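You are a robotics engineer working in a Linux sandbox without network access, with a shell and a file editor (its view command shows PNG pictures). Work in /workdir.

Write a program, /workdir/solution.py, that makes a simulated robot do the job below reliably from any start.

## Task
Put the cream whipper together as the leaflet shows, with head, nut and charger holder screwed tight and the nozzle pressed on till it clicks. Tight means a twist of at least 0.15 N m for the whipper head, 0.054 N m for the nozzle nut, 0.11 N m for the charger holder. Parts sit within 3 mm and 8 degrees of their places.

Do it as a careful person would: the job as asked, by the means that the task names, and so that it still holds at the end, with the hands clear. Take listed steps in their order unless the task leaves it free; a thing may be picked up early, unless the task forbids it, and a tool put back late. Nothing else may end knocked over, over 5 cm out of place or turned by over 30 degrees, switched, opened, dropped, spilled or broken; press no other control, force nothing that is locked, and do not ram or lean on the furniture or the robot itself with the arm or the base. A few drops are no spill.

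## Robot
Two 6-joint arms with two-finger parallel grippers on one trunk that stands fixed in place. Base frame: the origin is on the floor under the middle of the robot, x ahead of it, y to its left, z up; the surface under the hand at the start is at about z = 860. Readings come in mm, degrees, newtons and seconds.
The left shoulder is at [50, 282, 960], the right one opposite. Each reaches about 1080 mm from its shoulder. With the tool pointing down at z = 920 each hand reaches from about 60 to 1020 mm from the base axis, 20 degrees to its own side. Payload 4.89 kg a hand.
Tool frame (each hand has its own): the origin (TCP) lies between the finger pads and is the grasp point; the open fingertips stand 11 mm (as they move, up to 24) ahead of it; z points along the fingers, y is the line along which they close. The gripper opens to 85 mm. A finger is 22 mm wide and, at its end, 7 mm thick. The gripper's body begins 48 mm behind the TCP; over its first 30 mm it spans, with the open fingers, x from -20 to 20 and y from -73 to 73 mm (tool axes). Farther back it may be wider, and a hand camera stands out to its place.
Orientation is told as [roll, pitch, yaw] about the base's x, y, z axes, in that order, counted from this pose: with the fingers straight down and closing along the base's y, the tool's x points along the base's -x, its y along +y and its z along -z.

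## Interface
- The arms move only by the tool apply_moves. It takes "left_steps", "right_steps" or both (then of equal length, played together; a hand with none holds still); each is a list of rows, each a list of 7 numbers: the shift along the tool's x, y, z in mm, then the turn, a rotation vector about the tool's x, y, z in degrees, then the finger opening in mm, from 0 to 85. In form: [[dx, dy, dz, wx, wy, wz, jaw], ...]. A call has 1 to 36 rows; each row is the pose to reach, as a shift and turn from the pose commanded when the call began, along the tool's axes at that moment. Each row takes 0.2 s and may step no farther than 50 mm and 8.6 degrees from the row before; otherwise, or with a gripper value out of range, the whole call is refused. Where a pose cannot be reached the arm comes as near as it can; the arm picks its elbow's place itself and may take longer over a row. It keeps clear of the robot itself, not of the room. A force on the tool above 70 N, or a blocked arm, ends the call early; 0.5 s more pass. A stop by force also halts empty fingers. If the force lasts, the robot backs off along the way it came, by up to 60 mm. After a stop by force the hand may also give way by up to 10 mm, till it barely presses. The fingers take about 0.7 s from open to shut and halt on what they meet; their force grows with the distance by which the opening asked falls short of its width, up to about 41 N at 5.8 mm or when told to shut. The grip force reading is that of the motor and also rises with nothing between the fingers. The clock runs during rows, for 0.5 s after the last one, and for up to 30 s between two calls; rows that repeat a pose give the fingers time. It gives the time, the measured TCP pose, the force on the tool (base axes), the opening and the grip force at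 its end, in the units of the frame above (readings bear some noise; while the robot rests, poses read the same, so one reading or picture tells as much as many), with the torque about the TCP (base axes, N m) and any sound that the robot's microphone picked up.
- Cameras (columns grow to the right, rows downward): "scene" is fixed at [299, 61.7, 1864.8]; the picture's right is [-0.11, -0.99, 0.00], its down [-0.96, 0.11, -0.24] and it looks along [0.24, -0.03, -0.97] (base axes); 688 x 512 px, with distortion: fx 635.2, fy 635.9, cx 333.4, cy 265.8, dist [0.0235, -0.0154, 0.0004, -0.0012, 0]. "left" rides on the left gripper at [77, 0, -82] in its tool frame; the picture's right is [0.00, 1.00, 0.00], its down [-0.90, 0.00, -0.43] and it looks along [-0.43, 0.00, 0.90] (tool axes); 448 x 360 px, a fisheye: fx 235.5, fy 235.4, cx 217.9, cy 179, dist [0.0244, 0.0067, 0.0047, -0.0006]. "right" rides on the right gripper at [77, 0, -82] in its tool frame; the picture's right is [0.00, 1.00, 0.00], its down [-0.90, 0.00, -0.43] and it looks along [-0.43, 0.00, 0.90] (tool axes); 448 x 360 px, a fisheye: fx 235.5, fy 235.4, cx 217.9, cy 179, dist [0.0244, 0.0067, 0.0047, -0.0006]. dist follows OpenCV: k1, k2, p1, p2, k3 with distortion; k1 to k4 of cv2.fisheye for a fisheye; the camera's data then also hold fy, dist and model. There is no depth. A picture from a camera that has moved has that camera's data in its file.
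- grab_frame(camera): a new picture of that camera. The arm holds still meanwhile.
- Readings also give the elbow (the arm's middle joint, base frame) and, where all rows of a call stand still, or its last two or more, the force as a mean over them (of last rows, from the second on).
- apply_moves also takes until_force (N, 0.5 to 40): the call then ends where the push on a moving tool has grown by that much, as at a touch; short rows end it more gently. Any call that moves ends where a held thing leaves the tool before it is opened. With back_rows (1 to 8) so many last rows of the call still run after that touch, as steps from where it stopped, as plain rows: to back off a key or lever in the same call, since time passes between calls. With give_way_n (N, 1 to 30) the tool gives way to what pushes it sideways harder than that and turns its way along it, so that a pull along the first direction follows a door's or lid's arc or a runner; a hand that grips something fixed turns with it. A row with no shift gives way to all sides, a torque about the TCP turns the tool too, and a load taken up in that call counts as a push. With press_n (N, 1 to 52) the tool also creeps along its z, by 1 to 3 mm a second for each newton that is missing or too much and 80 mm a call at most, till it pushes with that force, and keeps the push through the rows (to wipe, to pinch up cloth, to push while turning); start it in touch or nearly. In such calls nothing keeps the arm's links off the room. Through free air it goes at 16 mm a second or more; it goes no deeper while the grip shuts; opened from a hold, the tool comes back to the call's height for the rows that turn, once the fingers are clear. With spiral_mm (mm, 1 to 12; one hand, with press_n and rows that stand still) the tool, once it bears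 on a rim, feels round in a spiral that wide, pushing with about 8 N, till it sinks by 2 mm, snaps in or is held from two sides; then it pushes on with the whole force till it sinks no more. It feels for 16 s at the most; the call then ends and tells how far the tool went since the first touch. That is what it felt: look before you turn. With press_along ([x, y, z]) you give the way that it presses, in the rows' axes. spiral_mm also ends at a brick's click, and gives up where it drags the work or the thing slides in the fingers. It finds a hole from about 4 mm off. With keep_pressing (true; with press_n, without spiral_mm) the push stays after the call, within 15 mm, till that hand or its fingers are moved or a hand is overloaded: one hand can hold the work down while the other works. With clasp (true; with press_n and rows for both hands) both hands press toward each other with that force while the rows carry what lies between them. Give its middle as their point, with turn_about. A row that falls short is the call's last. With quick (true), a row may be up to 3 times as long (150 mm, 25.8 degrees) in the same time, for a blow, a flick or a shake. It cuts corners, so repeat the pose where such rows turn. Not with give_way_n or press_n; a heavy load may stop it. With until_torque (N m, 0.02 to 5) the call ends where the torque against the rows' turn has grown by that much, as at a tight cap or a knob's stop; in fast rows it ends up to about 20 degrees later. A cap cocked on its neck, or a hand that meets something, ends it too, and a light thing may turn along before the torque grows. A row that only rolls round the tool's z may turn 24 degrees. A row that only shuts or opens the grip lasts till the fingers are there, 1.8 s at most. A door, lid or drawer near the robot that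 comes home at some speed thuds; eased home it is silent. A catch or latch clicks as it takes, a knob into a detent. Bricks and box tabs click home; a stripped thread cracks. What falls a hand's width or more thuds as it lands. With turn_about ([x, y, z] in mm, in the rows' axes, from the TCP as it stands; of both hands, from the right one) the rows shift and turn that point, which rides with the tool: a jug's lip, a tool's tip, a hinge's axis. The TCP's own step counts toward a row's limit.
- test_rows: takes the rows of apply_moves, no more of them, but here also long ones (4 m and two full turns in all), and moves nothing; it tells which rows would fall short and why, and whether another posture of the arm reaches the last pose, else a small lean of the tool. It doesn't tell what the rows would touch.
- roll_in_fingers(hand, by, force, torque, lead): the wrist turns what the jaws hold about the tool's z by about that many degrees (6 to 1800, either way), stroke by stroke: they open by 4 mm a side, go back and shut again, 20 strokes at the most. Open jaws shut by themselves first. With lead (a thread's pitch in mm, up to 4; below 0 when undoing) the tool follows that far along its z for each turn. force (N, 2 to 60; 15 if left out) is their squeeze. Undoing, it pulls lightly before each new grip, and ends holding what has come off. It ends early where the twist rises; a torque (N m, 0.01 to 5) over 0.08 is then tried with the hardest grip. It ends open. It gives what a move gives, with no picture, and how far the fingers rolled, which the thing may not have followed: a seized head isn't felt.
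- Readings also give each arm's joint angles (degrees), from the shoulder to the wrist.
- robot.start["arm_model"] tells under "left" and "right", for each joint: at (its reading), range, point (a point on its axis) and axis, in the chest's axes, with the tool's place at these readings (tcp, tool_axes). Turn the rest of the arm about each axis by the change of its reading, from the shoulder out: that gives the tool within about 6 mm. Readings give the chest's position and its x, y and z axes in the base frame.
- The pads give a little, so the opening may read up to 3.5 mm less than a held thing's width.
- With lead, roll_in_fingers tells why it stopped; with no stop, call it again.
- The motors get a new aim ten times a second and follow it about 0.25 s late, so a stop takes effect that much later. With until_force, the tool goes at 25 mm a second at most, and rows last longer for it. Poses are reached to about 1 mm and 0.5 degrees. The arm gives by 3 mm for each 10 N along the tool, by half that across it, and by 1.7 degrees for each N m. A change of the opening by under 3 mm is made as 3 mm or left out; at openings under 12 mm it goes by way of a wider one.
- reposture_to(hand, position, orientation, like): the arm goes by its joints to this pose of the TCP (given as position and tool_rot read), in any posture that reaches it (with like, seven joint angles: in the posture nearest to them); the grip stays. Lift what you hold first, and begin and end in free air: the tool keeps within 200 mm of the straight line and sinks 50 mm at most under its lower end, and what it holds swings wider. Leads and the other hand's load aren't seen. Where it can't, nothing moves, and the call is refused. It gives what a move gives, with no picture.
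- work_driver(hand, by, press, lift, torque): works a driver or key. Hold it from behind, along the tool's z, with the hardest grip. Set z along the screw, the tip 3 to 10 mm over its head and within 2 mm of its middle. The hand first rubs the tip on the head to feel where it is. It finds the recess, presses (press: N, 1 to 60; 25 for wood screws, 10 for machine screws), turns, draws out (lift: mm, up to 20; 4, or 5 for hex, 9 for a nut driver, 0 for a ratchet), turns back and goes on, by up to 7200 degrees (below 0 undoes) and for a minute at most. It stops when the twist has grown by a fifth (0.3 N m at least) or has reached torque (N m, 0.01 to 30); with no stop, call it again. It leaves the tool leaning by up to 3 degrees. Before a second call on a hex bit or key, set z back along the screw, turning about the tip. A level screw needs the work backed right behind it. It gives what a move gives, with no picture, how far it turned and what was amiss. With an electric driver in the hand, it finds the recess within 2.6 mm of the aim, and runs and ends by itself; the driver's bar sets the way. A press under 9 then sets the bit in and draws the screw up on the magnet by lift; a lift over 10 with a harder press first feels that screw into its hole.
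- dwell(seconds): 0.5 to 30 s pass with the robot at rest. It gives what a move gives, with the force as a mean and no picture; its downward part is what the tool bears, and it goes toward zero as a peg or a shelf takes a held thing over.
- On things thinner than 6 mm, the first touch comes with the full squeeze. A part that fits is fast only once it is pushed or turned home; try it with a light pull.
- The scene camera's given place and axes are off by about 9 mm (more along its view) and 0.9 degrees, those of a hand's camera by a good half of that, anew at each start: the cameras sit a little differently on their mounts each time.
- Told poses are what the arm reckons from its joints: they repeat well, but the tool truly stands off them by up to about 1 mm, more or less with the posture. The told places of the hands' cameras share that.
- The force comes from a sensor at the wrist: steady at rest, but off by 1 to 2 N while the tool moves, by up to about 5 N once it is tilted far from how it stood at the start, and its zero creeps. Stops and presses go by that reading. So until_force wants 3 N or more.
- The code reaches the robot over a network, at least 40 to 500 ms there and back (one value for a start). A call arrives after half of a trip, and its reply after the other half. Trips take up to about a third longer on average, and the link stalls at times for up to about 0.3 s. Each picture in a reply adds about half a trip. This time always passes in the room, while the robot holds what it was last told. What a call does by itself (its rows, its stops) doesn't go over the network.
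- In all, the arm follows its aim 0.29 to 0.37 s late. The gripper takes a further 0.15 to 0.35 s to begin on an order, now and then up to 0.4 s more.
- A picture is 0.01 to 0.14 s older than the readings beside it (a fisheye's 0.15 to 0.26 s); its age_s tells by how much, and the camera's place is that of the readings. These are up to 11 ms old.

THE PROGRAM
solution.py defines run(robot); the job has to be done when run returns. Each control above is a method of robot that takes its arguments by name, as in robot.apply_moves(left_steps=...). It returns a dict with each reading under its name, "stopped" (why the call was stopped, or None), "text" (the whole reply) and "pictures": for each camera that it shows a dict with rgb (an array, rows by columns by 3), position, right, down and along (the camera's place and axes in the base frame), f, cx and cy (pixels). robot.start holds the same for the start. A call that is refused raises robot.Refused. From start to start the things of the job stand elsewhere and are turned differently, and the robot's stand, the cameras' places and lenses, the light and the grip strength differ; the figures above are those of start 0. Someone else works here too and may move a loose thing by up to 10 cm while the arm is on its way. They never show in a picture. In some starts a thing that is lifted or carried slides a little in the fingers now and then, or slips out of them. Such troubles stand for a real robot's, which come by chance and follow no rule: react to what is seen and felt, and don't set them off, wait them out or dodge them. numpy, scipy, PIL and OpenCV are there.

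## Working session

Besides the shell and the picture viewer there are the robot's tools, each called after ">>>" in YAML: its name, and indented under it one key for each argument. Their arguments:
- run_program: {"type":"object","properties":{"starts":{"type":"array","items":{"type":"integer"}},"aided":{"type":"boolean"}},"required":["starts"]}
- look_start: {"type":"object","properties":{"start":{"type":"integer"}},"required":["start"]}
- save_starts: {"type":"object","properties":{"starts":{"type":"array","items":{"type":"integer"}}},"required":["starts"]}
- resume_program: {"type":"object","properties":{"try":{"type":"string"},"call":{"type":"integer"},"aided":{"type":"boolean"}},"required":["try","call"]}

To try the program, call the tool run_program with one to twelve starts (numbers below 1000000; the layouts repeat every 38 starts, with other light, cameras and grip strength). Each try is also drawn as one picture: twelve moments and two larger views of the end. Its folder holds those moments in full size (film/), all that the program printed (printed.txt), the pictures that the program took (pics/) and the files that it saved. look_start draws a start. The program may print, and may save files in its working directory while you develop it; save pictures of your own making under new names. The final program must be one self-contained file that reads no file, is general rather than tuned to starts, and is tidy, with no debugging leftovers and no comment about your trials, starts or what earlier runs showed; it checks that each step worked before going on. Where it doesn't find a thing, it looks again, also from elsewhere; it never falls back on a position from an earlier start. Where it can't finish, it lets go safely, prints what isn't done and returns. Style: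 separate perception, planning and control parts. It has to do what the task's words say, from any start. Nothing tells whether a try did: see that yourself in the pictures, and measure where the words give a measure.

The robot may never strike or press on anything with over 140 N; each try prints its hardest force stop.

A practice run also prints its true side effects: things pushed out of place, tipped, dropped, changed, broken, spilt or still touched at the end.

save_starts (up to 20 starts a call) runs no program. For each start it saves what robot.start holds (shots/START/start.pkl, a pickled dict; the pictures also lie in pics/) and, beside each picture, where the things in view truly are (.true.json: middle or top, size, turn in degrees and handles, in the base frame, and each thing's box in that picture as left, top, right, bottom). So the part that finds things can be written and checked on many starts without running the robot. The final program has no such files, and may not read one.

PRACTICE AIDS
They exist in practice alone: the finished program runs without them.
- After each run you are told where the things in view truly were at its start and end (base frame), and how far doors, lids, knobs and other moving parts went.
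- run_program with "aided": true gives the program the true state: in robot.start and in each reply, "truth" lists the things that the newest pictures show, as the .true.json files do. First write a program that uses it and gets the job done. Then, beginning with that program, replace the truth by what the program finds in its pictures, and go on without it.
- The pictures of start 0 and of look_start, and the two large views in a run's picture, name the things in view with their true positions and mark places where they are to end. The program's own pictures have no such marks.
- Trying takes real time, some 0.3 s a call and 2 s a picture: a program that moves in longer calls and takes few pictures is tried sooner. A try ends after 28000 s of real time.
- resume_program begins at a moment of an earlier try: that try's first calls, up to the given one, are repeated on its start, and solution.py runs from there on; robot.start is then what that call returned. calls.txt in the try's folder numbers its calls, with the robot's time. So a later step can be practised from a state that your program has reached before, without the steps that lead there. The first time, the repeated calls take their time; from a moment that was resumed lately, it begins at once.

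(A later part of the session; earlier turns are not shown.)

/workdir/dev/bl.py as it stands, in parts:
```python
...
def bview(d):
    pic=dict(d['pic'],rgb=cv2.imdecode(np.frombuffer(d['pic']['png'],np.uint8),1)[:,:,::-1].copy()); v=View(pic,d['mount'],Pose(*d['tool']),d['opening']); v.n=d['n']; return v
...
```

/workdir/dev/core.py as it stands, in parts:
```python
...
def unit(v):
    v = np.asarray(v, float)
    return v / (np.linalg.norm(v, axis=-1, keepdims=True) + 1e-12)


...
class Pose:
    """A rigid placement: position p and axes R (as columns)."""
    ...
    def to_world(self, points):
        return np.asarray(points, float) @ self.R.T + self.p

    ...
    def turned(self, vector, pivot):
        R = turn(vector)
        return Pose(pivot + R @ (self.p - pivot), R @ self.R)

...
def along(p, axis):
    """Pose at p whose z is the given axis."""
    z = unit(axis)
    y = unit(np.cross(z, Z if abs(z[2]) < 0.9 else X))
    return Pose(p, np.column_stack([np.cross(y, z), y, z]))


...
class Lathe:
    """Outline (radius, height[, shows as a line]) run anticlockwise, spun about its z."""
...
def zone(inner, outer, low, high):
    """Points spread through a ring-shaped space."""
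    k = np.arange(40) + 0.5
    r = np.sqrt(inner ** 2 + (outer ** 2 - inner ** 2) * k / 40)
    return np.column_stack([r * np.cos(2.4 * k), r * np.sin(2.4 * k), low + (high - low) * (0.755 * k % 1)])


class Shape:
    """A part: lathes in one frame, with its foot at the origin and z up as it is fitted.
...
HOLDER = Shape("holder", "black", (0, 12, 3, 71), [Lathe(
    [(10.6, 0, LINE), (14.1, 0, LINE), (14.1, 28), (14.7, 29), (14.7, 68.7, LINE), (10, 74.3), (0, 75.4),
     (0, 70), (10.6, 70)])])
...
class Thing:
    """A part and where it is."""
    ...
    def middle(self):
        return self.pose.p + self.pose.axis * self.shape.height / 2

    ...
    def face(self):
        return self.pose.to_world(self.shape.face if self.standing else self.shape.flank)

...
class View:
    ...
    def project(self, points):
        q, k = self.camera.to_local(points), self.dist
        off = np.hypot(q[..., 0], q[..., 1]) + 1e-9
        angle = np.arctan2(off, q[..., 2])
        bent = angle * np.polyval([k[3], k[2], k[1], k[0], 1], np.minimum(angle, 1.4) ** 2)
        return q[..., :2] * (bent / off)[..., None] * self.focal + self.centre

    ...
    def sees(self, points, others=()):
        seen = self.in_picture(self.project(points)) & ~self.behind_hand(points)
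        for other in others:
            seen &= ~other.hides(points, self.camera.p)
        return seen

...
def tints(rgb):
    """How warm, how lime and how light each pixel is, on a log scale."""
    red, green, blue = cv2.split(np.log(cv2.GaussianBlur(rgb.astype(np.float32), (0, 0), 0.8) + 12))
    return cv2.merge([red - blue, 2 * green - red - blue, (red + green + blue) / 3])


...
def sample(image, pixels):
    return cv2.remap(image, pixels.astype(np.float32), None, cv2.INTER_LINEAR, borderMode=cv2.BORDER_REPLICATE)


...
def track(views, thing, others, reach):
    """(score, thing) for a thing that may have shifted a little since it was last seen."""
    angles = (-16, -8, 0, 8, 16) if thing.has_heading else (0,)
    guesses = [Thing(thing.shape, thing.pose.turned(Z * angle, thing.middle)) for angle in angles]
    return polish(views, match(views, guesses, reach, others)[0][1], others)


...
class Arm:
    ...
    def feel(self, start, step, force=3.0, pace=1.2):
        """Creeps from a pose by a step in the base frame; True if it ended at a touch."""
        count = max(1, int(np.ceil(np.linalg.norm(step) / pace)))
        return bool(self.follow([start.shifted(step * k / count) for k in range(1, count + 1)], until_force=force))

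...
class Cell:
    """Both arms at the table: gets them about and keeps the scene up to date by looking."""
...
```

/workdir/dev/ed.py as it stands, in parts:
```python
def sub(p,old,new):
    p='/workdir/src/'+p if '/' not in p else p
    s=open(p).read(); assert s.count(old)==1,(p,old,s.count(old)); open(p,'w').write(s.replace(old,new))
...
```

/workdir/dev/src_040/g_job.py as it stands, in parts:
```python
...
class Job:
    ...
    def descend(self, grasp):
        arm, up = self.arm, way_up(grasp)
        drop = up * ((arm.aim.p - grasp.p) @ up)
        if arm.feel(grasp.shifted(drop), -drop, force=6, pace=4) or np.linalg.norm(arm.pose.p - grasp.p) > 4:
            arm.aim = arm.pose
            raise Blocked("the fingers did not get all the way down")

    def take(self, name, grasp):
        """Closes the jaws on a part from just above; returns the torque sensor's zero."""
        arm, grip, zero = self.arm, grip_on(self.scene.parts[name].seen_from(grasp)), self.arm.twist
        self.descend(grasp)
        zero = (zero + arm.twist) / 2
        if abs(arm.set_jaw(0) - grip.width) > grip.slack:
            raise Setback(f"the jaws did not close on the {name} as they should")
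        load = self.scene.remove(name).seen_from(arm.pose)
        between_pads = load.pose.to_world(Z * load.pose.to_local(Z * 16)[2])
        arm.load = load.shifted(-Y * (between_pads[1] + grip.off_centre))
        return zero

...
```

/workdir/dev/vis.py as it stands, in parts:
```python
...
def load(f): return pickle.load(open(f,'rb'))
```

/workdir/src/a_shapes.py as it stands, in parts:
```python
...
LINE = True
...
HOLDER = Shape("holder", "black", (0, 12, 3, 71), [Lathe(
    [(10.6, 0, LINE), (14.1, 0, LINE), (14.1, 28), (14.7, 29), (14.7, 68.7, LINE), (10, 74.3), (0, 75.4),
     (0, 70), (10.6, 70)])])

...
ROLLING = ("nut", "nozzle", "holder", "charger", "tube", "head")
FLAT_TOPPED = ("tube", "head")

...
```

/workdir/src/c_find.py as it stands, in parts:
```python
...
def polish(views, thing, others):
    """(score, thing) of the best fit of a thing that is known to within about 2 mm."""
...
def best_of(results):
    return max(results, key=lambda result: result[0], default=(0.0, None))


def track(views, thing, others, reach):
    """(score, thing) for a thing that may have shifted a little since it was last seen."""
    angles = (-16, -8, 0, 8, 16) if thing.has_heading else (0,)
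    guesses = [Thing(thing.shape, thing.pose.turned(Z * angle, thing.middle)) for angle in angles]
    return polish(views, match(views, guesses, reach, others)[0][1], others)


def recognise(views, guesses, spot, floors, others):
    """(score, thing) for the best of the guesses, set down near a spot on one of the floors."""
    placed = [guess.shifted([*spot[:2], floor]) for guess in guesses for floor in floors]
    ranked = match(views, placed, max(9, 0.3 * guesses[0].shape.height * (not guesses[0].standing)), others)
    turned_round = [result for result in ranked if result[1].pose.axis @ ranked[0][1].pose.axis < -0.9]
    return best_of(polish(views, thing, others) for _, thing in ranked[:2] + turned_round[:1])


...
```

```bash
cd /workdir && cat dev/bench.py && cat dev/ed.py && cat /tmp/p0.py && cat src/b_view.py
```

```text
# python3 dev/bench.py what names [patch.py] : what in s(urvey) c(lose) h(over)
import os; os.environ['OMP_NUM_THREADS']=os.environ['OPENBLAS_NUM_THREADS']='1'
exec(open('/workdir/dev/bl.py').read())
import multiprocessing as mp
what,names=sys.argv[1],sys.argv[2].split(',')
for f in sys.argv[3:]: exec(open(f).read())
def scene_after(B,n):
    d=next((d for d in B['V'].values() if d['n']>n),B['V'][n]); s=getscene(d); T=B['V'][n]['truth']; s.fitted=list(B['V'][n]['fitted'])
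    for k in list(s.parts):
        if k not in s.fitted and NAMES[k] in T and terr(s.parts[k],T)>15: del s.parts[k]
    return s,T
def work(f):
    B=bload(f); V=B['V']; tag=B['run'].split('start')[1]; out=[]
    if 's' in what:
        for ns in B['surveys'][:13 if tag=='127' else 3]:
            s,T=scene_after(B,ns[-1]); vs=None
            for name in names:
                if name in s.fitted or NAMES[name] not in T or not 850<T[NAMES[name]]['centre'][2]<930: continue
                if flat_distance(V[ns[0]]['truth'].get(NAMES[name],T[NAMES[name]])['centre'],T[NAMES[name]]['centre'])>4: continue
                vs=vs or [bview(V[n]) for n in ns[:6]]
                order=list(PARTS); known=s.fixtures+[t for k,t in s.parts.items() if k in s.fitted or order.index(k)<order.index(name)]
                r=candidates(vs,attitudes(PARTS[name]),s,known)
                out.append(('s',name,f'{tag}:{ns[-1]}',max([x for x,t in r if terr(t,T)<9],default=0),max([x for x,t in r if terr(t,T)>=20],default=0)))
    if 'c' in what:
        for ns,name in B['close']:
            d=V[ns[-1]]; s=getscene(d); T=d['truth']
            if name not in names or flat_distance(V[ns[0]]['truth'][NAMES[name]]['centre'],T[NAMES[name]]['centre'])>1.5: continue
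            vs=[bview(V[n]) for n in ns]; th=s.parts[name]; g=T[NAMES[name]]
            r=[recognise(vs,gs,th.middle,s.floors(th.middle),s.others(name)) for gs in attitudes(th.shape)]
            if terr(th,T)>30: out.append(('absent',name,f'{tag}:{ns[-1]}',0,max(x for x,t in r))); continue
            if terr(th,T)>10: continue
            ok=lambda t: name=='gasket' and abs(t.middle[2]-g['centre'][2])<5 or name!='gasket' and abs(np.degrees(np.arccos(t.pose.axis[2].clip(-1,1)))-g['tilt'])<30
            x,t=best_of(z for z in r if ok(z[1]))
            out.append(('c',name,f'{tag}:{ns[-1]}',x,max([x for x,t in r if not ok(t)],default=0),terr(t,T) if t else 99))
    if 'h' in what:
        for ns,name in B['hover']:
            d=V[ns[0]]; s=getscene(d); T=d['truth']
            if name in names and name in s.parts and terr(s.parts[name],T)<3:
                v=bview(d); x,t=track([v],s.parts[name],s.others(name),6)
                out.append(('h',name,f'{tag}:{ns[-1]}',x,track([v],s.parts[name].shifted(unit(v.tool.R[:,0]*[1,1,0])*(30+PARTS[name].height)),s.others(name),6)[0],terr(t,T)))
    if 'n' in what:
        ns=sorted(V)
        for a,b in zip(ns,ns[1:]):
            d=V[b]; T=d['truth']; f=list(d['fitted'])
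            if V[a]['fitted']!=d['fitted'] or b-a>4 or d['load'] or V[a]['arm']!=d['arm'] or f[-1] not in ('nut','nozzle'): continue
            s=getscene(d)
            if terr(s.parts['head'],T)>4 or any(flat_distance(V[n]['pic']['position'],s.parts['head'].middle)>130 for n in (a,b)): continue
            vs=[bview(V[a]),bview(d)]; x,t=track(vs,s.landmark,s.on_landmark,6)
            if x<.3 or not all(v.in_picture(v.project(t.middle)) for v in vs): continue
            s.move_whipper(t); s.seat('nozzle'); *earlier,previous,newest=(s.parts[k] for k in s.fitted)
            x,t=gauge(vs,newest,earlier,9); y=track(vs,previous,earlier,3)[0]; on=NAMES['nozzle'] in T and abs(T[NAMES['nozzle']]['centre'][2]-1064)<8
            if on: out.append(('n','on',f'{tag}:{b}',x,max(.3,y-.08),abs(t.middle[2]-T[NAMES['nozzle']]['centre'][2])))
            elif abs(T.get(NAMES['nut'],{'centre':[0,0,0]})['centre'][2]-1040)<3: out.append(('n','off',f'{tag}:{b}',max(.3,y-.08),x))
    if 'g' in what:
        ns=sorted(V)
        for a,b in zip(ns,ns[1:]):
            d=V[b]; T=d['truth']; f=list(d['fitted'])
            if V[a]['fitted']!=d['fitted'] or b-a>4 or d['load'] or V[a]['arm']!=d['arm'] or f[-1]!='holder': continue
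            s=getscene(d); vs=[bview(V[a]),bview(d)]; x,t=track(vs,s.landmark,s.on_landmark,6)
            if x<.3: continue
            s.move_whipper(t); s.seat('holder'); e=terr(t,T); out.append(('g','head',f'{tag}:{b}',x,0,e))
            x,t=gauge(vs,s.parts['holder'],[s.parts[k] for k in s.fitted[:-2]],14)
            out.append(('g','holder',f'{tag}:{b}',x,0,abs(t.pose.p[2]-T[NAMES['holder']]['foot_top_z'][0])))
    if 'w' in what:
        ns=sorted(V)
        for a,b in zip(ns,ns[1:]):
            d=V[b]; T=d['truth']; f=list(d['fitted'])
            if V[a]['fitted']!=d['fitted'] or b-a>4 or d['load'] or V[a]['arm']!=d['arm'] or f[-1] not in names or 'bottle' not in d['parts'] or len(d['parts'])<3: continue
            s=getscene(d); L=s.landmark
            if terr(L,T)>4 or NAMES[f[-1]] in T and terr(s.parts[f[-1]],T)>6 or any(flat_distance(V[n]['tool'][0],L.middle)>12 for n in (a,b)): continue
            vs=[bview(V[a]),bview(d)]; x,t=find_whipper(vs,s); e=terr(t,T)
            s.move_whipper(L.shifted(heading(b*77)*25)); y,u=track(vs,s.landmark,s.on_landmark,6); z,u=find_whipper(vs,s)
            out.append(('w',f[-1],f'{tag}:{b}',x,y,e)); out.append(('wfar',f[-1],f'{tag}:{b}',z,0,terr(u,T)))
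    if 'f' in what:
        for ns,name in B['close']:
            d=V[ns[-1]]; s=getscene(d); T=d['truth']
            if name not in names or not 60<T[NAMES[name]]['tilt']<120 or flat_distance(V[ns[0]]['truth'][NAMES[name]]['centre'],T[NAMES[name]]['centre'])>1.5 or terr(s.parts[name],T)>10: continue
            nxt=getscene(next(x for x in V.values() if x['n']>ns[-1])).parts.get(name)
            if nxt is None or nxt.standing: continue
            good=nxt.pose.axis*(-1 if (tag,name)==('192','holder') else 1)
            vs=[bview(V[n]) for n in ns]; th=s.parts[name]; O=s.others(name)
            x,t=recognise(vs,list(attitudes(th.shape))[1],th.middle,s.floors(th.middle),O); r=[]
            for sign in (1,-1):
                u=lying(th.shape,np.array([*t.middle[:2],t.bottom]),bearing(t.pose.axis*sign*np.sign(t.pose.axis@good)))
                r.append(track(vs,u,O,6))
            out.append(('flip',name,f'{tag}:{ns[-1]}',r[0][0],r[1][0],terr(r[0][1],T))); out.append(('asis',name,f'{tag}:{ns[-1]}',x*(t.pose.axis@good>0),r[1][0],terr(t,T)))
    return out
t0=time.time()
with mp.Pool(2) as p: R=sum(p.map(work,benches(os.environ.get('PAT','*')),1),[])
pickle.dump(R,open('/tmp/benchR.pkl','wb'))
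for k in sorted({r[:2] for r in R}):
    r=[x for x in R if x[:2]==k]; a=np.array([x[3:] for x in r]); m=a[:,0]-a[:,1]
    print(*k,len(r),'true',np.percentile(a[:,0],[0,5,25,50]),'false',np.percentile(a[:,1],[50,95,100]),'wrong',int((m<0).sum()),*(['err',np.percentile(a[:,2],[50,95,100])] if a.shape[1]>2 else []),' '.join(f'{r[i][2]}={a[i,0]:.2f}/{a[i,1]:.2f}' for i in np.argsort(m)[:5]))
print(f'{time.time()-t0:.0f}s')
def sub(p,old,new):
    p='/workdir/src/'+p if '/' not in p else p
    s=open(p).read(); assert s.count(old)==1,(p,old,s.count(old)); open(p,'w').write(s.replace(old,new))
def between(p,a,b,new):
    p='/workdir/src/'+p if '/' not in p else p
    s=open(p).read(); i=s.index(a); j=s.index(b,i) if b else len(s); open(p,'w').write(s[:i]+new+s[j:])
def candidates(views, ways, scene, others, height=None):
    grid = level_grid((scene.board @ Pose([-20, 0, 0])).at_height(height or BOARD_TOP), (175, 450))
    results = []
    for guesses in ways:
        found = colour_spots(views, guesses, grid, others, 4)
        for shown, spot in found:
            if shown > 0.3 * found[0][0]:
                score, thing = recognise(views, guesses, spot, [height] if height else scene.floors(spot), others)
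                results.append((score + 0.3 * shown, thing))
    return results

# ======================================================================================
# Perception
# ======================================================================================

def fingertip(opening):
    """How far the fingertips stand ahead of the TCP at this opening."""
    return 24.0 - 57.15 + np.sqrt(57.15 ** 2 - (opening / 2 - 6.0) ** 2)


def finger_boxes(opening):
    """Lowest and highest corners, in the tool's frame, of boxes round the pads and their links."""
    half, tip = opening / 2, fingertip(opening)
    pad = [(-11.5, half - 0.5, tip - 42), (11.5, half + 8, tip + 0.5)]
    link = [(-20, min(half, 12), -60), (20, half + 30, tip - 37)]
    return np.sort(np.array([pad, link, np.multiply(pad, [1, -1, 1]), np.multiply(link, [1, -1, 1])]), axis=1)


class View:
    """One picture with its camera model; mount corrects the told place of the camera."""

    def __init__(self, picture, mount, tool, opening):
        self.rgb, self.tool, self.fingers = picture["rgb"], tool, finger_boxes(opening)
        u, _, v = np.linalg.svd(np.column_stack([picture["right"], picture["down"], picture["along"]]))
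        self.told = Pose(picture["position"], u @ v)
        self.focal = np.array([picture["f"], picture["fy"]])
        self.centre = np.array([picture["cx"], picture["cy"]])
        self.dist = np.array(picture["dist"], float)
        self.size = np.array(self.rgb.shape[1::-1])
        self.set_mount(mount)
        red, green, blue = cv2.split(cv2.GaussianBlur(self.rgb.astype(np.float32), (0, 0), 0.6))
        self.tones = cv2.merge([(red + green + blue) / 3, 1.3 * (red - blue), 1.3 * (red - 2 * green + blue) / 2])
        self.edge_field, self.colours = edge_field(self.tones), colour_maps(self.rgb)

    def set_mount(self, mount):
        self.camera = self.told @ Pose(mount[:3], turn(mount[3:]))

    def project(self, points):
        q, k = self.camera.to_local(points), self.dist
        off = np.hypot(q[..., 0], q[..., 1]) + 1e-9
        angle = np.arctan2(off, q[..., 2])
        bent = angle * np.polyval([k[3], k[2], k[1], k[0], 1], np.minimum(angle, 1.4) ** 2)
        return q[..., :2] * (bent / off)[..., None] * self.focal + self.centre

    def pixel_size(self, point):
        return float(np.linalg.norm(point - self.camera.p) / self.focal[0])

    def in_picture(self, pixels):
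        return np.all((pixels > 4) & (pixels < self.size - 5), axis=-1)

    def behind_hand(self, points):
        """Which points the camera's own gripper hides."""
        eye = self.tool.to_local(self.camera.p)
        way = self.tool.to_local(points) - eye + 1e-9
        ends = (self.fingers - eye)[:, :, None] / way
        enter, leave = ends.min(axis=1).max(axis=2), ends.max(axis=1).min(axis=2)
        return ((enter < leave) & (enter < 1) & (leave > 0)).any(axis=0)

    def sees(self, points, others=()):
        seen = self.in_picture(self.project(points)) & ~self.behind_hand(points)
        for other in others:
            seen &= ~other.hides(points, self.camera.p)
        return seen

    def free_pixels(self, others):
        """1 where neither the gripper nor one of the other things covers the picture."""
        free = np.ones(self.rgb.shape[:2], np.float32)
        corners = [self.tool.to_world(np.stack(np.meshgrid(*box.T), axis=-1).reshape(-1, 3)) for box in self.fingers]
        for points in corners + [other.skin for other in others]:
            cv2.fillConvexPoly(free, cv2.convexHull(np.round(self.project(points)).astype(np.int32)), 0)
        return cv2.erode(free, np.ones((5, 5), np.uint8))

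    def outline(self, thing, others=(), gap=2.5):
        """Visible edge points of a thing: base frame, pixels, and normals in the picture."""
        pose = thing.pose
        points, tangents = thing.shape.edges(pose.to_local(self.camera.p), gap * self.pixel_size(thing.middle))
        points, tangents = pose.to_world(points), tangents @ pose.R.T
        seen = self.sees(points, others)
        points, pixels = points[seen], self.project(points[seen])
        way = unit(self.project(points + 0.1 * tangents[seen]) - pixels)
        return points, pixels, way[:, ::-1] * [-1, 1]

    def nearest_edges(self, pixels, normals, span):
        """Distance along each normal to the best edge within the span, and its strength (0 to 1)."""
        offsets = np.arange(-span - 0.75, span + 0.76, 0.25)
        line = pixels[:, None] + normals[:, None] * offsets[None, :, None]
        sideways = (normals[:, ::-1] * [-1, 1])[:, None]
        tones = sum(cv2.remap(self.tones, (line + k * sideways).astype(np.float32), None, cv2.INTER_CUBIC,
                              borderMode=cv2.BORDER_REPLICATE) for k in (-1, 0, 1)) / 3
        slope = np.linalg.norm(tones[:, 4:] - tones[:, :-4], axis=2)
        left, middle, right, offsets = slope[:, :-2], slope[:, 1:-1], slope[:, 2:], offsets[3:-3]
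        merit = np.minimum(middle, 25) * np.exp(-0.7 * (offsets / span) ** 2) * (middle >= left) * (middle > right)
        best = np.arange(len(pixels)), merit.argmax(axis=1)
        fine = (left[best] - right[best]) / np.minimum(left[best] - 2 * middle[best] + right[best], -1e-6) / 8
        strength = np.clip((middle[best] - 2.5) / 12, 0, 1) * (merit[best] > 0)
        return (offsets[best[1]] + np.clip(fine, -0.2, 0.2)), strength


def slide(direction, doubt):
    """A freedom of a fit: a shift along a direction, with the doubt about its first guess."""
    return np.concatenate([direction, np.zeros(3)]), doubt


def swing(axis, doubt):
    return np.concatenate([np.zeros(3), axis]), doubt


MOUNT_DOUBT = np.array([5.0, 5.0, 7.0, 0.5, 0.5, 0.5])


def refine(views, things, freedoms, others=(), spans=(4, 3, 2, 1.5, 1.5), mount=None):
    """Draws the things' outlines onto the edges in the views; given a mount, fits that as well.

    Returns the things, the share of each outline that lies on edges, and the mount.
    """
    twists = np.array([twist for twist, _ in freedoms])
    count, doubts = len(twists), np.tile([doubt for _, doubt in freedoms], len(things)).astype(float)
    values, shared = np.zeros(len(doubts)), []
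    if mount is not None:
        shared = list(len(values) + np.arange(6))
        doubts, values = np.concatenate([doubts, MOUNT_DOUBT]), np.concatenate([values, mount])
    stiffness = np.diag(1.0 / doubts ** 2)

    def placed(i, x):
        move = x[i * count:(i + 1) * count] @ twists
        return Thing(things[i].shape, things[i].pose.turned(move[3:], things[i].middle).shifted(move[:3]))

    def aim(view, x):
        if shared:
            view.set_mount(x[shared])

    for span in spans:
        normal_matrix, gradient, tally = stiffness.copy(), -stiffness @ values, np.zeros((2, len(things)))
        for i, view in itertools.product(range(len(things)), views):
            aim(view, values)
            thing, free = placed(i, values), list(range(i * count, (i + 1) * count)) + shared
            points, pixels, normals = view.outline(thing, [o for o in others if o.shape is not thing.shape])
            if len(points) < 6:
                continue
            offsets, strength = view.nearest_edges(pixels, normals, span)
            tally[:, i] += np.sum(strength * np.exp(-0.5 * (offsets / 0.7) ** 2)), len(points)
            weights, local, columns = strength / (1 + (offsets / (0.3 * span)) ** 2), thing.pose.to_local(points), []
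            for nudge in 0.01 * np.eye(len(values))[free]:
                aim(view, values + nudge)
                moved = view.project(placed(i, values + nudge).pose.to_world(local))
                columns.append(((moved - pixels) * normals).sum(axis=1) / 0.01)
            jacobian = np.column_stack(columns)
            normal_matrix[np.ix_(free, free)] += jacobian.T @ (jacobian * weights[:, None])
            gradient[free] += jacobian.T @ (weights * offsets)
        values = values + np.linalg.solve(normal_matrix, gradient)
    for view in views:
        aim(view, values)
    return [placed(i, values) for i in range(len(things))], tally[0] / (tally[1] + 1), values[shared]
```

```bash
cd /workdir && cat /tmp/h3.py; ls -la /tmp/holders.pkl; cat dev/bl.py
```

```text
import os; os.environ['OMP_NUM_THREADS']=os.environ['OPENBLAS_NUM_THREADS']='1'
exec(open('/workdir/dev/bl.py').read())
import multiprocessing as mp
C=pickle.load(open('/tmp/holders.pkl','rb')); C=[c for c in C if c[0]=='L'][::3]+[c for c in C if c[0]=='S'][::6]
C=[(k,[bview(d) for d in ds],Pose(*p)) for k,_,ds,p in C]
def shape(x): 
    rb,r0,zf,zc,rt,h=x
    return Shape('holder','black',(0,12,3,71),[Lathe([(rb,0,LINE),(r0,0),(14.25,zf,LINE),(14.25,zc,LINE),(rt,h),(0,h),(0,70),(rb,70)])])
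def ev(x):
    S=shape(x); return np.mean([polish(vs,Thing(S,p),[])[0] for k,vs,p in C])
x=np.array([10,12.5,1,67.6,11.7,74.3]); steps=np.array([.5,.6,.4,.6,.6,.5])
with mp.Pool(2) as P:
    for it in range(3):
        for i in range(6):
            e=np.eye(6)[i]*steps; a,b,c,d=P.map(ev,[x-1.5*e,x-.5*e,x+.5*e,x+1.5*e]); q=np.polyfit([-1.5,-.5,.5,1.5],[a,b,c,d],2)
            x=x+e*(np.clip(-q[1]/2/q[0],-1.5,1.5) if q[0]<0 else np.sign(q[1]))
        print(x,ev(x),flush=True)
-rw-r--r-- 1 agent agent 74513476 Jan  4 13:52 /tmp/holders.pkl
exec(open('/workdir/dev/rv.py').read())
cv2.setNumThreads(1)
def benches(pat='*'): return sorted(glob.glob(f'/workdir/dev/bench/{pat}.pkl'))
def bload(f): return pickle.load(open(f if '/' in f else benches('*start'+f)[-1],'rb'))
def bview(d):
    pic=dict(d['pic'],rgb=cv2.imdecode(np.frombuffer(d['pic']['png'],np.uint8),1)[:,:,::-1].copy()); v=View(pic,d['mount'],Pose(*d['tool']),d['opening']); v.n=d['n']; return v
def terr(t,T): return flat_distance(t.middle+(t.pose.R[:,1]*8 if t.shape is HEAD else 0),T[NAMES[t.shape.name]]['centre'])
```

```bash
cd /workdir && python3 - <<'E'
exec(open('dev/ed.py').read())
sub('g_job.py','''        self.descend(grasp)
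        zero = (zero + arm.twist) / 2
''','''        self.descend(grasp)
        if name == "gasket":
            arm.feel(grasp, -Z * 4)
        zero = (zero + arm.twist) / 2
''')
sub('g_job.py','''        """Closes the jaws on a part from just above; returns the torque sensor's zero."""
''','''        """Closes the jaws on a part from just above; returns the torque sensor's zero.

        The gasket is so flat that the fingertips first feel for what it lies on.
        """
''')
E
python3 dev/build.py dbg.py log.py; cat > /tmp/h4.py <<'E'
import os; os.environ['OMP_NUM_THREADS']=os.environ['OPENBLAS_NUM_THREADS']='1'
exec(open('/workdir/dev/bl.py').read())
C=pickle.load(open('/tmp/holders.pkl','rb')); C=[c for c in C if c[0]=='L']
rows=[]
for k,tag,ds,p in C:
    pose=Pose(*p)
    for d in ds:
        v=bview(d); L=tints(v.rgb)[...,2]; th=Thing(HOLDER,pose)
        f=th.face[v.sees(th.face)]
        if len(f)<10: continue
        body=sample(L,v.project(f)[None])[0]
        for end,(z,s) in enumerate(((0,-1),(75,1))):
            c=pose.to_world(Z*z); g=np.degrees(np.arcsin(unit(v.camera.p-c)@pose.axis*s))
            pts=pose.to_world(zone(0,7,z,z))
            if g>3 and v.sees(pts).all():
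                e=sample(L,v.project(pts)[None])[0]
                rows.append((end,g,np.median(body)-np.median(e),np.percentile(body,20)-np.median(e)))
a=np.array(rows)
for end in (0,1):
    for lo,hi in ((3,8),(8,13),(13,30)):
        b=a[(a[:,0]==end)&(a[:,1]>=lo)&(a[:,1]<hi)]; print(end,lo,len(b),np.percentile(b[:,2],[0,10,50,90,100]),np.percentile(b[:,3],[0,10,50,90,100]))
E
python3 /tmp/h4.py
```

```text
0 3 15 [-0.43 -0.02  0.36  1.4   1.77] [-0.68 -0.15  0.18  1.02  1.44]
0 8 31 [-0.2   0.13  0.75  1.21  1.72] [-0.47 -0.05  0.63  1.02  1.46]
0 13 22 [-0.07  0.65  0.95  1.38  1.71] [-0.51  0.55  0.83  1.09  1.52]
1 3 14 [-0.83 -0.8  -0.36  0.04  0.28] [-1.18 -0.93 -0.51 -0.18 -0.09]
1 8 28 [-0.82 -0.63 -0.3  -0.03  0.14] [-0.93 -0.81 -0.43 -0.23 -0.17]
1 13 25 [-0.72 -0.47 -0.01  0.27  0.5 ] [-0.86 -0.69 -0.21 -0.07  0.1 ]
```

```bash
cd /workdir && cat > /tmp/h5.py <<'E'
import os; os.environ['OMP_NUM_THREADS']=os.environ['OPENBLAS_NUM_THREADS']='1'
exec(open('/workdir/dev/bl.py').read())
import multiprocessing as mp
C=pickle.load(open('/tmp/holders.pkl','rb'))
def mk(top): return Shape('holder','black',(0,12,3,71),[Lathe([(10.05,0,LINE),(14.25,0,LINE),*top,(0,70),(10.05,70)])])
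VAR={'old':HOLDER,'a':mk([(14.25,66.6,LINE),(12.2,72.5,LINE),(0,75)]),'b':mk([(14.25,66.6,LINE),(12.2,72.5),(0,75)]),'c':mk([(14.25,67.6,LINE),(11.7,73.8),(0,75)])}
def shadow(views,thing):
    total,weights=0,0.15
    for view in views:
        mouth,flank=thing.pose.to_world(zone(0,7,0,0)),thing.pose.to_world(zone(0,7,25,60))
        w=unit(view.camera.p-thing.pose.p)@-thing.pose.axis
        if w>0.1 and view.sees(np.vstack([mouth,flank])).mean()>0.9:
            L=tints(view.rgb)[...,2]
            m,f=(sample(L,view.project(p)[None]) for p in (mouth,flank))
            total+=w*np.clip(np.percentile(f,20)-np.median(m)-0.25,-.5,.5); weights+=w
    return total/weights
def work(c):
    k,tag,ds,p=c; vs=[bview(d) for d in ds]; out={}
    for n,S in VAR.items():
        t=Thing(S,Pose(*p)); u=Thing(S,along(t.pose.to_world(Z*S.height),-t.pose.axis))
        r=[track(vs,x,[],6) for x in (t,u)]
        out[n]=(r[0][0],r[1][0],shadow(vs,r[0][1]),shadow(vs,r[1][1]))
    return k,tag,out
with mp.Pool(2) as P: R=P.map(work,C,4)
for n in VAR:
    for k in 'LSU':
        a=np.array([o[n] for kk,_,o in R if kk==k]); tags=[t for kk,t,_ in R if kk==k]; m=a[:,0]-a[:,1]; s=a[:,2]-a[:,3]
        print(n,k,len(a),'true',np.percentile(a[:,0],[0,50]),'margin',np.percentile(m,[0,5,50]),'shadow',np.percentile(s,[0,5,25,50]),'both',np.percentile(m+.25*s,[0,5,25,50]),tags[np.argmin(m+.25*s)])
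E
time python3 /tmp/h5.py
```

```text
old L 71 true [0.47 0.68] margin [0.   0.04 0.08] shadow [-0.24 -0.19  0.03  0.33] both [-0.    0.02  0.1   0.15] 56:456
old S 56 true [0.47 0.59] margin [0.04 0.06 0.09] shadow [-0.14  0.04  0.22  0.32] both [0.05 0.11 0.13 0.16] 116:432
old U 2 true [0.71 0.71] margin [0.18 0.19 0.2 ] shadow [0.46 0.46 0.46 0.46] both [0.3  0.3  0.3  0.31] 192:426
a L 71 true [0.49 0.68] margin [0.02 0.04 0.07] shadow [-0.23 -0.18  0.02  0.33] both [0.02 0.03 0.09 0.15] 119:511
a S 56 true [0.51 0.63] margin [0.13 0.14 0.17] shadow [-0.14  0.04  0.22  0.31] both [0.12 0.19 0.22 0.24] 116:432
a U 2 true [0.68 0.69] margin [0.12 0.13 0.13] shadow [0.46 0.46 0.46 0.46] both [0.24 0.24 0.24 0.24] 192:426
b L 71 true [0.5 0.7] margin [0.02 0.04 0.08] shadow [-0.24 -0.18  0.02  0.33] both [0.02 0.04 0.1  0.16] 191:416
b S 56 true [0.55 0.68] margin [0.17 0.18 0.22] shadow [-0.14  0.04  0.22  0.31] both [0.15 0.24 0.26 0.29] 116:432
b U 2 true [0.68 0.69] margin [0.11 0.11 0.11] shadow [0.46 0.46 0.46 0.46] both [0.22 0.22 0.22 0.23] 192:426
c L 71 true [0.49 0.69] margin [0.03 0.04 0.08] shadow [-0.25 -0.17  0.04  0.33] both [0.   0.04 0.11 0.15] 119:511
c S 56 true [0.55 0.68] margin [0.16 0.17 0.2 ] shadow [-0.14  0.04  0.22  0.31] both [0.15 0.22 0.24 0.27] 116:432
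c U 2 true [0.68 0.69] margin [0.1  0.1  0.11] shadow [0.46 0.46 0.46 0.46] both [0.22 0.22 0.22 0.22] 192:426
real	0m38.806s
user	1m13.212s
sys	0m1.562s
```

```bash
cd /workdir && sed -i 's/if w>0.1 and/if w>0.2 and/; s/out\[n\]=(r\[0\]\[0\],r\[1\]\[0\],shadow(vs,r\[0\]\[1\]),shadow(vs,r\[1\]\[1\]))/out[n]=(r[0][0],r[1][0],shadow(vs,r[0][1]),shadow(vs,r[1][1]),*[max(unit(v.camera.p-x.pose.p)@-x.pose.axis for v in vs) for x in (t,u)])/' /tmp/h5.py && cat >> /tmp/h5.py <<'E'
a=np.array([o['c'] for kk,_,o in R if kk=='L']); m=a[:,0]-a[:,1]; s=a[:,2]-a[:,3]
for j in (4,5):
    for lo,hi in((-1,.1),(.1,.2),(.2,.27),(.27,1)):
        i=(a[:,j]>=lo)&(a[:,j]<hi); print(j,lo,i.sum(),np.percentile(m[i],[0,50,100]),np.percentile(s[i],[0,50,100]))
E
python3 /tmp/h5.py | grep -v -E '^(old|a) '
```

```text
b L 71 true [0.5 0.7] margin [0.02 0.04 0.08] shadow [-0.32 -0.1   0.    0.2 ] both [0.02 0.03 0.09 0.14] 191:416
b S 56 true [0.55 0.68] margin [0.17 0.18 0.22] shadow [-0.14  0.04  0.22  0.31] both [0.15 0.24 0.26 0.29] 116:432
b U 2 true [0.68 0.69] margin [0.11 0.11 0.11] shadow [0.46 0.46 0.46 0.46] both [0.22 0.22 0.22 0.23] 192:426
c L 71 true [0.49 0.69] margin [0.03 0.04 0.08] shadow [-0.32 -0.08  0.    0.19] both [0.   0.04 0.09 0.13] 119:511
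c S 56 true [0.55 0.68] margin [0.16 0.17 0.2 ] shadow [-0.14  0.04  0.22  0.31] both [0.15 0.22 0.24 0.27] 116:432
c U 2 true [0.68 0.69] margin [0.1  0.1  0.11] shadow [0.46 0.46 0.46 0.46] both [0.22 0.22 0.22 0.22] 192:426
4 -1 8 [0.03 0.13 0.15] [-0.16 -0.01  0.03]
4 0.1 34 [0.03 0.09 0.16] [-0.32  0.1   0.37]
4 0.2 18 [0.04 0.07 0.11] [-0.24  0.26  0.55]
4 0.27 11 [0.03 0.07 0.1 ] [0.27 0.33 0.67]
5 -1 9 [0.03 0.05 0.09] [0.   0.27 0.34]
5 0.1 31 [0.03 0.08 0.11] [-0.    0.17  0.33]
5 0.2 19 [0.03 0.1  0.14] [-0.32  0.19  0.65]
5 0.27 12 [0.06 0.12 0.16] [-0.03  0.13  0.67]
```

```bash
cd /workdir && python3 - <<'E'
exec(open('dev/ed.py').read())
sub('a_shapes.py','''    [(10.6, 0, LINE), (14.1, 0, LINE), (14.1, 28), (14.7, 29), (14.7, 68.7, LINE), (10, 74.3), (0, 75.4),
     (0, 70), (10.6, 70)])])''','''    [(10.05, 0, LINE), (14.25, 0, LINE), (14.25, 67.6, LINE), (11.7, 73.8), (0, 75), (0, 70), (10.05, 70)])])''')
sub('a_shapes.py','FLAT_TOPPED = ("tube", "head")','FLAT_TOPPED = ("tube", "head", "holder")')
sub('c_find.py','''    angles = (-16, -8, 0, 8, 16) if thing.has_heading else (0,)''','''    angles = (-16, -8, -4, 0, 4, 8, 16) if thing.has_heading else (0,)''')
sub('c_find.py','''    return best_of(polish(views, thing, others) for _, thing in ranked[:2] + turned_round[:1])''','''    return best_of(track(views, thing, others, 3) for _, thing in ranked[:2] + turned_round[:1])''')
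E
python3 dev/build.py dbg.py log.py; python3 dev/bench.py f holder,nozzle,nut; python3 dev/bench.py chg holder
```

```text
asis holder 71 true [0.49 0.58 0.65 0.69] false [0.6  0.66 0.69] wrong 0 err [0.53 1.19 1.51] 191:416=0.70/0.68 198:374=0.66/0.63 86:637=0.70/0.67 115:402=0.72/0.69 78:554=0.66/0.62
asis nozzle 73 true [0.53 0.61 0.65 0.68] false [0.47 0.51 0.55] wrong 0 err [0.6  1.14 1.47] 57:496=0.68/0.55 56:383=0.63/0.50 120:300=0.53/0.40 51:672=0.62/0.48 51:491=0.62/0.47
asis nut 89 true [0.42 0.46 0.5  0.53] false [0.36 0.45 0.49] wrong 0 err [0.61 1.29 1.53] 57:161=0.53/0.46 168:190=0.58/0.49 153:206=0.48/0.39 39:216=0.50/0.40 47:292=0.54/0.45
flip holder 71 true [0.49 0.58 0.65 0.69] false [0.6  0.66 0.69] wrong 0 err [0.52 1.23 1.62] 191:416=0.70/0.68 198:374=0.66/0.63 86:637=0.70/0.67 115:402=0.72/0.69 78:554=0.66/0.62
flip nozzle 73 true [0.53 0.61 0.65 0.68] false [0.47 0.51 0.55] wrong 0 err [0.59 1.12 1.37] 57:496=0.68/0.55 56:383=0.63/0.50 120:300=0.53/0.40 51:672=0.62/0.48 51:491=0.62/0.47
flip nut 89 true [0.42 0.46 0.5  0.53] false [0.36 0.45 0.49] wrong 0 err [0.63 1.27 1.55] 57:161=0.53/0.46 153:206=0.47/0.39 168:190=0.58/0.49 39:216=0.50/0.40 83:296=0.53/0.43
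167s
c holder 139 true [0.49 0.59 0.65 0.68] false [0.32 0.57 0.59] wrong 0 err [0.54 1.18 1.51] 192:1032=0.69/0.59 192:426=0.69/0.59 192:971=0.68/0.58 192:910=0.68/0.57 192:547=0.68/0.57
g head 89 true [0.31 0.34 0.44 0.47] false [0. 0. 0.] wrong 0 err [0.63 1.25 1.54] 193:488=0.31/0.00 86:711=0.33/0.00 117:474=0.33/0.00 117:445=0.34/0.00 115:479=0.34/0.00
g holder 89 true [0.45 0.48 0.54 0.6 ] false [0. 0. 0.] wrong 0 err [0.19 0.64 1.11] 119:725=0.45/0.00 117:474=0.45/0.00 117:445=0.45/0.00 193:459=0.46/0.00 119:754=0.48/0.00
h holder 138 true [0.5  0.57 0.64 0.68] false [0.03 0.13 0.31] wrong 0 err [0.62 2.04 5.2 ] 193:437=0.57/0.31 41:397=0.59/0.27 170:593=0.62/0.30 47:573=0.61/0.19 117:422=0.61/0.19
147s
```

```bash
cd /workdir && cat dev/dbg.py | head -20; cat dev/inj.py; cat dev/check.py; cat dev/pt.py | head -60; (python3 dev/bench.py ch tube,head,gasket,nut,nozzle,charger > /tmp/b1.txt 2>&1 &)
```

```text
import pickle
np.set_printoptions(precision=2,suppress=True,linewidth=200)
NAMES={'bottle':'whipper bottle','tube':'measuring tube','gasket':'head gasket','head':'whipper head','nut':'nozzle nut','nozzle':'piping nozzle','charger':'gas charger','holder':'charger holder'}
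def show(a,tag=''):
    l=a.link.readings; h=a.name
    print(f"{tag:10s} t{l['clock']}",l[h+'_position'],l[h+'_tool_rot'],'F',l[h+'_ft_force'],'T',l[h+'_ft_torque'],'w',l[h+'_grip_width'],l[h+'_grasp_force'],'|',(l['stopped'] or '')[:38],*[x[:150] for x in l['text'].split('\n') if not x.startswith(('left','right','chest','clock','stopped'))])
def tr(link,name):
    for t in link.readings.get('truth') or []:
        if t['name']==NAMES[name]: return t
def ptruth(link,*names):
    for n in names:
        t=tr(link,n); print('   truth',n,t and (t['centre'],t['yaw'],t['tilt'],t['foot_top_z']))
def overlay(view,things,others=(),S=400,half=None,c=None):
    uv=[view.outline(t,[o for o in list(things)+list(others) if o is not t])[1] for t in things]; uv=np.vstack(uv+[np.zeros((0,2))])
    if len(uv)==0: uv=np.array([[0,0],view.size])
    c=(uv.min(0)+uv.max(0))/2 if c is None else np.array(c); half=half or (uv.max(0)-uv.min(0)).max()/2*1.3+6
    sc=S/2/half; M=np.array([[sc,0,S/2-c[0]*sc],[0,sc,S/2-c[1]*sc]])
    im=cv2.warpAffine(np.ascontiguousarray(view.rgb[:,:,::-1]),M,(S,S),flags=cv2.INTER_CUBIC)
    for q in uv: cv2.circle(im,tuple(int(v*16) for v in (q-c)*sc+S/2),16,(0,255,0),-1,cv2.LINE_AA,4)
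    return im
import random as _rnd
_c2=Link.call; _I={'todo':set(_rnd.sample(['tube','gasket','head','head'],2)+_rnd.sample(['nut','nozzle','charger','holder'],3))}
def _inject(self,control,**kw):
    if control=='apply_moves' and len(kw)==1 and _S['cell']:
        key=list(kw)[0]; arm=[a for a in _S['cell'].arms if key.startswith(a.name)][0]; rows=kw[key]
        if arm.load is not None and arm.load.shape.name in _I['todo']:
            name=arm.load.shape.name; b=_S['cell'].scene.parts['bottle'].pose.p
            at=[arm.load.carried_by(arm.aim@Pose(r[:3],turn(r[3:6]))) for r in rows]
            ks=[i for i,t in enumerate(at[:-1]) if t.bottom>1000 and flat_distance(t.middle,b)<55]
            if ks:
                _I['todo'].discard(name); k=_rnd.choice(ks); f=_rnd.random(); prev=rows[k-1] if k else [0]*7
                last=[a*f+c*(1-f) for a,c in zip(rows[k][:6],prev[:6])]
                _c2(self,control,**{key:rows[:k]+[last+[0]]})
                r=_c2(self,control,**{key:[[0,0,0,0,0,0,min(85,arm.opening+8)]]}); _l('   INJECTED DROP',name,r[arm.name+'_position']); print('DROP',name)
                r=_c2(self,control,**{key:[[0,0,0,0,0,0,0]]}); return dict(r,stopped='stopped: the held thing left the tool')
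    return _c2(self,control,**kw)
Link.call=_inject
Job.TRIES=6
# static check: undefined global names, unknown attributes, unused definitions, long lines
import ast,builtins,sys,re
src=open('/workdir/dev/core.py').read(); tree=ast.parse(src)
import numpy as np, cv2, itertools, contextlib, copy
from scipy.spatial.transform import Rotation
stored={n.id for n in ast.walk(tree) if isinstance(n,ast.Name) and isinstance(n.ctx,ast.Store)}
g={}; exec(src,g)
def names(n,ctx): return {x.id for x in ast.walk(n) if isinstance(x,ast.Name) and isinstance(x.ctx,ctx)}
tops=[n for n in tree.body if isinstance(n,ast.FunctionDef)]+[m for n in tree.body if isinstance(n,ast.ClassDef) for m in n.body if isinstance(m,ast.FunctionDef)]
for f in tops:
    local=names(f,ast.Store)|{x.arg for x in ast.walk(f) if isinstance(x,ast.arg)}|{x.name for x in ast.walk(f) if isinstance(x,(ast.FunctionDef,ast.ExceptHandler)) and x is not f and x.name}
    for k in names(f,ast.Load)-local:
        if k not in g and not hasattr(builtins,k): print('UNDEFINED',f.name,k)
    for k in local-names(f,ast.Load)-{'_','self'}: print('unused local',f.name,k)
    for k in local&set(g): print('shadows',f.name,k)
attrs={n.attr for n in ast.walk(tree) if isinstance(n,ast.Attribute) and isinstance(n.ctx,ast.Store)}
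for v in g.values():
    if isinstance(v,type): attrs|=set(dir(v))
for o in(np,np.ndarray,np.linalg,cv2,itertools,contextlib,copy,Rotation,list,dict,str,set,tuple): attrs|=set(dir(o))
attrs|={'start','Refused','x'}
loads=[n for n in ast.walk(tree) if isinstance(n,ast.Attribute) and isinstance(n.ctx,ast.Load)]
for n in loads:
    if n.attr not in attrs: print('UNKNOWN ATTR',n.lineno,n.attr)
used={n.attr for n in loads}|{n.id for n in ast.walk(tree) if isinstance(n,ast.Name) and isinstance(n.ctx,ast.Load)}
for n in ast.walk(tree):
    if isinstance(n,(ast.FunctionDef,ast.ClassDef)) and n.name not in used and not n.name.startswith('__') and n.name!='run': print('unused def',n.name)
    if isinstance(n,ast.Attribute) and isinstance(n.ctx,ast.Store) and n.attr not in used: print('unused attr',n.attr)
for k in g:
    if k not in used and k not in('run','__builtins__','__doc__'): print('unused global',k)
# arity
import inspect
fs={}
for v in g.values():
    if inspect.isfunction(v) and v.__globals__ is g: fs.setdefault(v.__name__,[]).append((v,0))
    if isinstance(v,type):
        for m in vars(v).values():
            if inspect.isfunction(m) and m.__globals__ is g: fs.setdefault(v.__name__ if m.__name__=='__init__' else '.'+m.__name__,[]).append((m,1))
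for n in ast.walk(tree):
    if isinstance(n,ast.Call) and not any(isinstance(a,ast.Starred) for a in n.args) and all(k.arg for k in n.keywords):
        name=n.func.id if isinstance(n.func,ast.Name) else '.'+n.func.attr if isinstance(n.func,ast.Attribute) else None
        if name in fs and not (isinstance(n.func,ast.Attribute) and ast.unparse(n.func.value) in('np.linalg','np','cv2')):
            ok=False
            for f,k in fs[name]:
                try: inspect.signature(f).bind(*[0]*(len(n.args)+k),**{x.arg:0 for x in n.keywords}); ok=True
                except TypeError: pass
            if not ok: print('ARITY',n.lineno,ast.unparse(n)[:90])
for i,l in enumerate(src.split('\n')):
    if len(l)>120: print('long',i+1,len(l),l.strip()[:60])
print('checked',len(src.split('\n')),'lines')
exec(open('/workdir/dev/rv.py').read())
def sim(n,seed):
    rng=np.random.default_rng(seed); s=truescene(n,rng); arms=getarms(n); out=[]
    if len(s.parts)<8: return 'incomplete'
    def at(arm,p): arm.aim=p; arm.link.readings[arm.name+'_joint angles']=np.insert(arm.kinematics.solve(p),2,0)
    if seed>=100:
        for k in('tube','charger'): s.parts[k]=lying(PARTS[k],s.parts[k].pose.p,rng.uniform(0,360))
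    for name in at_the_edge(s)[:1]+['-']+list(SEATS):
        if name=='-': out.append('|'); continue
        tag=name[:3]+':'
        try:
            for _ in range(5):
                p=plan_handling(arms,s,name); arm=p.arm; th=s.remove(name); arm.load=th.seen_from(p.grasp); arm.link.readings[arm.name+'_grip_width']=GRIPS[name].width; at(arm,p.grasp.shifted(Z*20))
                if p.release is None:
                    goal=plan_insertion(arm,s).shifted(Z*(SEATS[name].entry+14)); a=plan_ascent(arm,s,goal)
                    tag+=f'P{p.merit:.0f}'+('' if th.standing else 'L')
                    if a is not None:
                        tag+=f'^{max(w.p[2] for w in route(arm,s,a))-p.grasp.p[2]:.0f}@{flat_distance(arm.load.carried_by(a).middle,s.parts["bottle"].pose.p):.0f}'; at(arm,a)
                    route(arm,s,goal); arm.load=None; s.parts[name]=Thing(PARTS[name],upright([0,0,0],rng.uniform(0,360))); s.seat(name)
                    if name in THREADS: q=plan_steadying(arms,s,name); tag+=f'S{q.merit:.0f}' if q else 'S!!'
                    break
                route(arm,s,p.release.shifted(Z*20)); s.parts[name]=arm.load.carried_by(p.release); arm.load=None; tag+='E' if s.parts[name].standing else f'R{p.merit:.0f}'
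                if '|' not in out: break
        except Setback as e: tag+='!!'+str(e); arm.load=None; s.seat(name)
        out.append(tag)
    return ' '.join(out)
for n in range(int(sys.argv[1]),int(sys.argv[2])):
    t=time.time(); print(n,sim(n,n+int(sys.argv[3])),f'{time.time()-t:.0f}s',flush=True)
```

```bash
cd /workdir && python3 - <<'E'
exec(open('dev/ed.py').read())
sub('dev/pt.py','''    if seed>=100:''','''    if seed>=200: s.parts['holder']=Thing(HOLDER,along([*s.parts['holder'].middle[:2],947],-Z))
    elif seed>=100:''')
E
cat > dev/inj2.py <<'E'
_lp=Cell.look_at_part; _F={'done':False}
def _flip(self,arm,name):
    _lp(self,arm,name); t=self.scene.parts[name]
    if name=='holder' and not _F['done'] and not t.standing and round(self.link.robot.start['left_position'][0]*10)%3==0:
        _F['done']=True; self.scene.parts[name]=Thing(t.shape,t.pose.turned(Z*180,t.middle)); print('FLIPPED'); _l('   INJECTED FLIP')
Cell.look_at_part=_flip
E
sleep 200; python3 dev/pt.py 0 20 200 | sed -E 's/^([0-9]+) .*(hol:)/\1 \2/'; cat /tmp/b1.txt
```

```text
Still running in the background as job /tmp/bash_jobs.1000/f7700b39e40b (pid 10503).
```

```bash
cat /tmp/bash_jobs.1000/f7700b39e40b/stdout /tmp/bash_jobs.1000/f7700b39e40b/stderr | cut -c1-330
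```

```text
0 hol:R5EP14^92@108S26 42s
1 hol:R5EP14^55@90S23 48s
2 hol:R5EP13^25@90S25 44s
3 hol:R5EP13^55@135S25 39s
4 hol:R5EP14^116@108S25 46s
5 hol:R5EP14^104@108S23 36s
6 hol:R5EP13^25@90S25 30s
7 hol:R5EP12^104@90S25 30s
8 hol:R5EP12^104@108S25 30s
9 hol:R5EP12^25@90S25 26s
10 hol:R5EP13^25@108S25 29s
11 hol:EP13^32@90S23 27s
12 hol:R5EP13^104@90S24 30s
13 hol:R5EP13^55@135S25 29s
14 hol:R5EP14^92@90S25 27s
15 hol:R5EP13^55@108S25 23s
16 hol:R5EP15^92@90S25 27s
17 hol:R5EP13^25@90S25 24s
18 hol:R5EP13^32@90S23 26s
19 hol:R5EP14^55@108S24 23s
absent nozzle 1 true [0. 0. 0. 0.] false [0.16 0.16 0.16] wrong 1 56:362=0.00/0.16
absent nut 11 true [0. 0. 0. 0.] false [0.09 0.18 0.18] wrong 11 78:278=0.00/0.18 166:38=0.00/0.17 122:176=0.00/0.12 127:423=0.00/0.11 166:177=0.00/0.09
absent tube 5 true [0. 0. 0. 0.] false [0.07 0.19 0.2 ] wrong 5 119:39=0.00/0.20 129:39=0.00/0.14 76:40=0.00/0.07 124:59=0.00/0.03 171:38=0.00/0.02
c charger 58 true [0.64 0.65 0.71 0.72] false [0.24 0.31 0.34] wrong 0 err [0.58 1.07 1.28] 133:383=0.65/0.30 118:357=0.70/0.34 114:356=0.72/0.31 57:547=0.70/0.28 171:391=0.71/0.29
c gasket 73 true [0.81 0.84 0.87 0.88] false [0.33 0.54 0.67] wrong 0 err [0.46 0.93 1.07] 83:87=0.88/0.67 166:79=0.89/0.67 80:117=0.89/0.66 133:65=0.87/0.60 54:193=0.85/0.50
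c head 72 true [0.   0.55 0.6  0.65] false [0.38 0.41 0.45] wrong 3 err [ 0.47 11.62 99.  ] 76:251=0.00/0.38 76:284=0.00/0.36 76:316=0.00/0.36 88:126=0.67/0.45 82:174=0.60/0.37
c nozzle 132 true [0.38 0.5  0.57 0.63] false [0.28 0.38 0.51] wrong 0 err [0.57 1.11 1.55] 191:364=0.38/0.26 56:403=0.38/0.25 82:496=0.70/0.51 56:383=0.63/0.44 51:512=0.48/0.28
c nut 150 true [0.42 0.47 0.51 0.54] false [0.38 0.44 0.49] wrong 1 err [0.58 1.3  2.25] 86:260=0.45/0.48 129:214=0.49/0.46 53:163=0.46/0.42 56:210=0.42/0.36 57:211=0.50/0.45
c tube 63 true [0.56 0.59 0.63 0.67] false [0.34 0.38 0.39] wrong 0 err [0.55 1.21 1.37] 120:38=0.56/0.34 165:38=0.59/0.34 76:81=0.62/0.36 125:59=0.68/0.39 77:60=0.64/0.34
h charger 58 true [0.54 0.59 0.69 0.72] false [0.04 0.16 0.2 ] wrong 0 err [0.58 1.05 1.23] 170:493=0.54/0.03 78:531=0.69/0.16 116:387=0.72/0.20 170:547=0.55/0.00 133:386=0.66/0.11
h gasket 73 true [0.72 0.77 0.79 0.8 ] false [0.04 0.08 0.09] wrong 0 err [0.5  0.98 1.34] 77:257=0.77/0.07 120:68=0.76/0.04 77:227=0.79/0.07 191:92=0.76/0.04 77:193=0.79/0.07
h head 81 true [0.29 0.44 0.58 0.61] false [0.02 0.08 0.19] wrong 0 err [ 0.5   1.54 17.6 ] 76:255=0.29/0.07 76:287=0.29/0.07 39:170=0.38/0.03 52:486=0.42/0.05 47:620=0.52/0.13
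h nozzle 132 true [0.34 0.41 0.51 0.58] false [0.04 0.2  0.31] wrong 0 err [0.62 1.39 9.13] 198:324=0.43/0.31 56:406=0.40/0.21 51:494=0.40/0.19 191:41=0.41/0.19 88:432=0.51/0.26
h nut 147 true [0.33 0.39 0.48 0.54] false [0.02 0.1  0.2 ] wrong 0 err [0.78 1.72 6.53] 165:197=0.46/0.20 127:332=0.35/0.08 171:206=0.39/0.10 169:40=0.33/0.03 56:164=0.47/0.16
h tube 63 true [0.55 0.56 0.61 0.65] false [0.04 0.09 0.11] wrong 0 err [0.58 1.2  1.59] 152:42=0.56/0.07 115:62=0.55/0.06 191:62=0.56/0.06 52:43=0.59/0.09 77:63=0.58/0.07
455s
```

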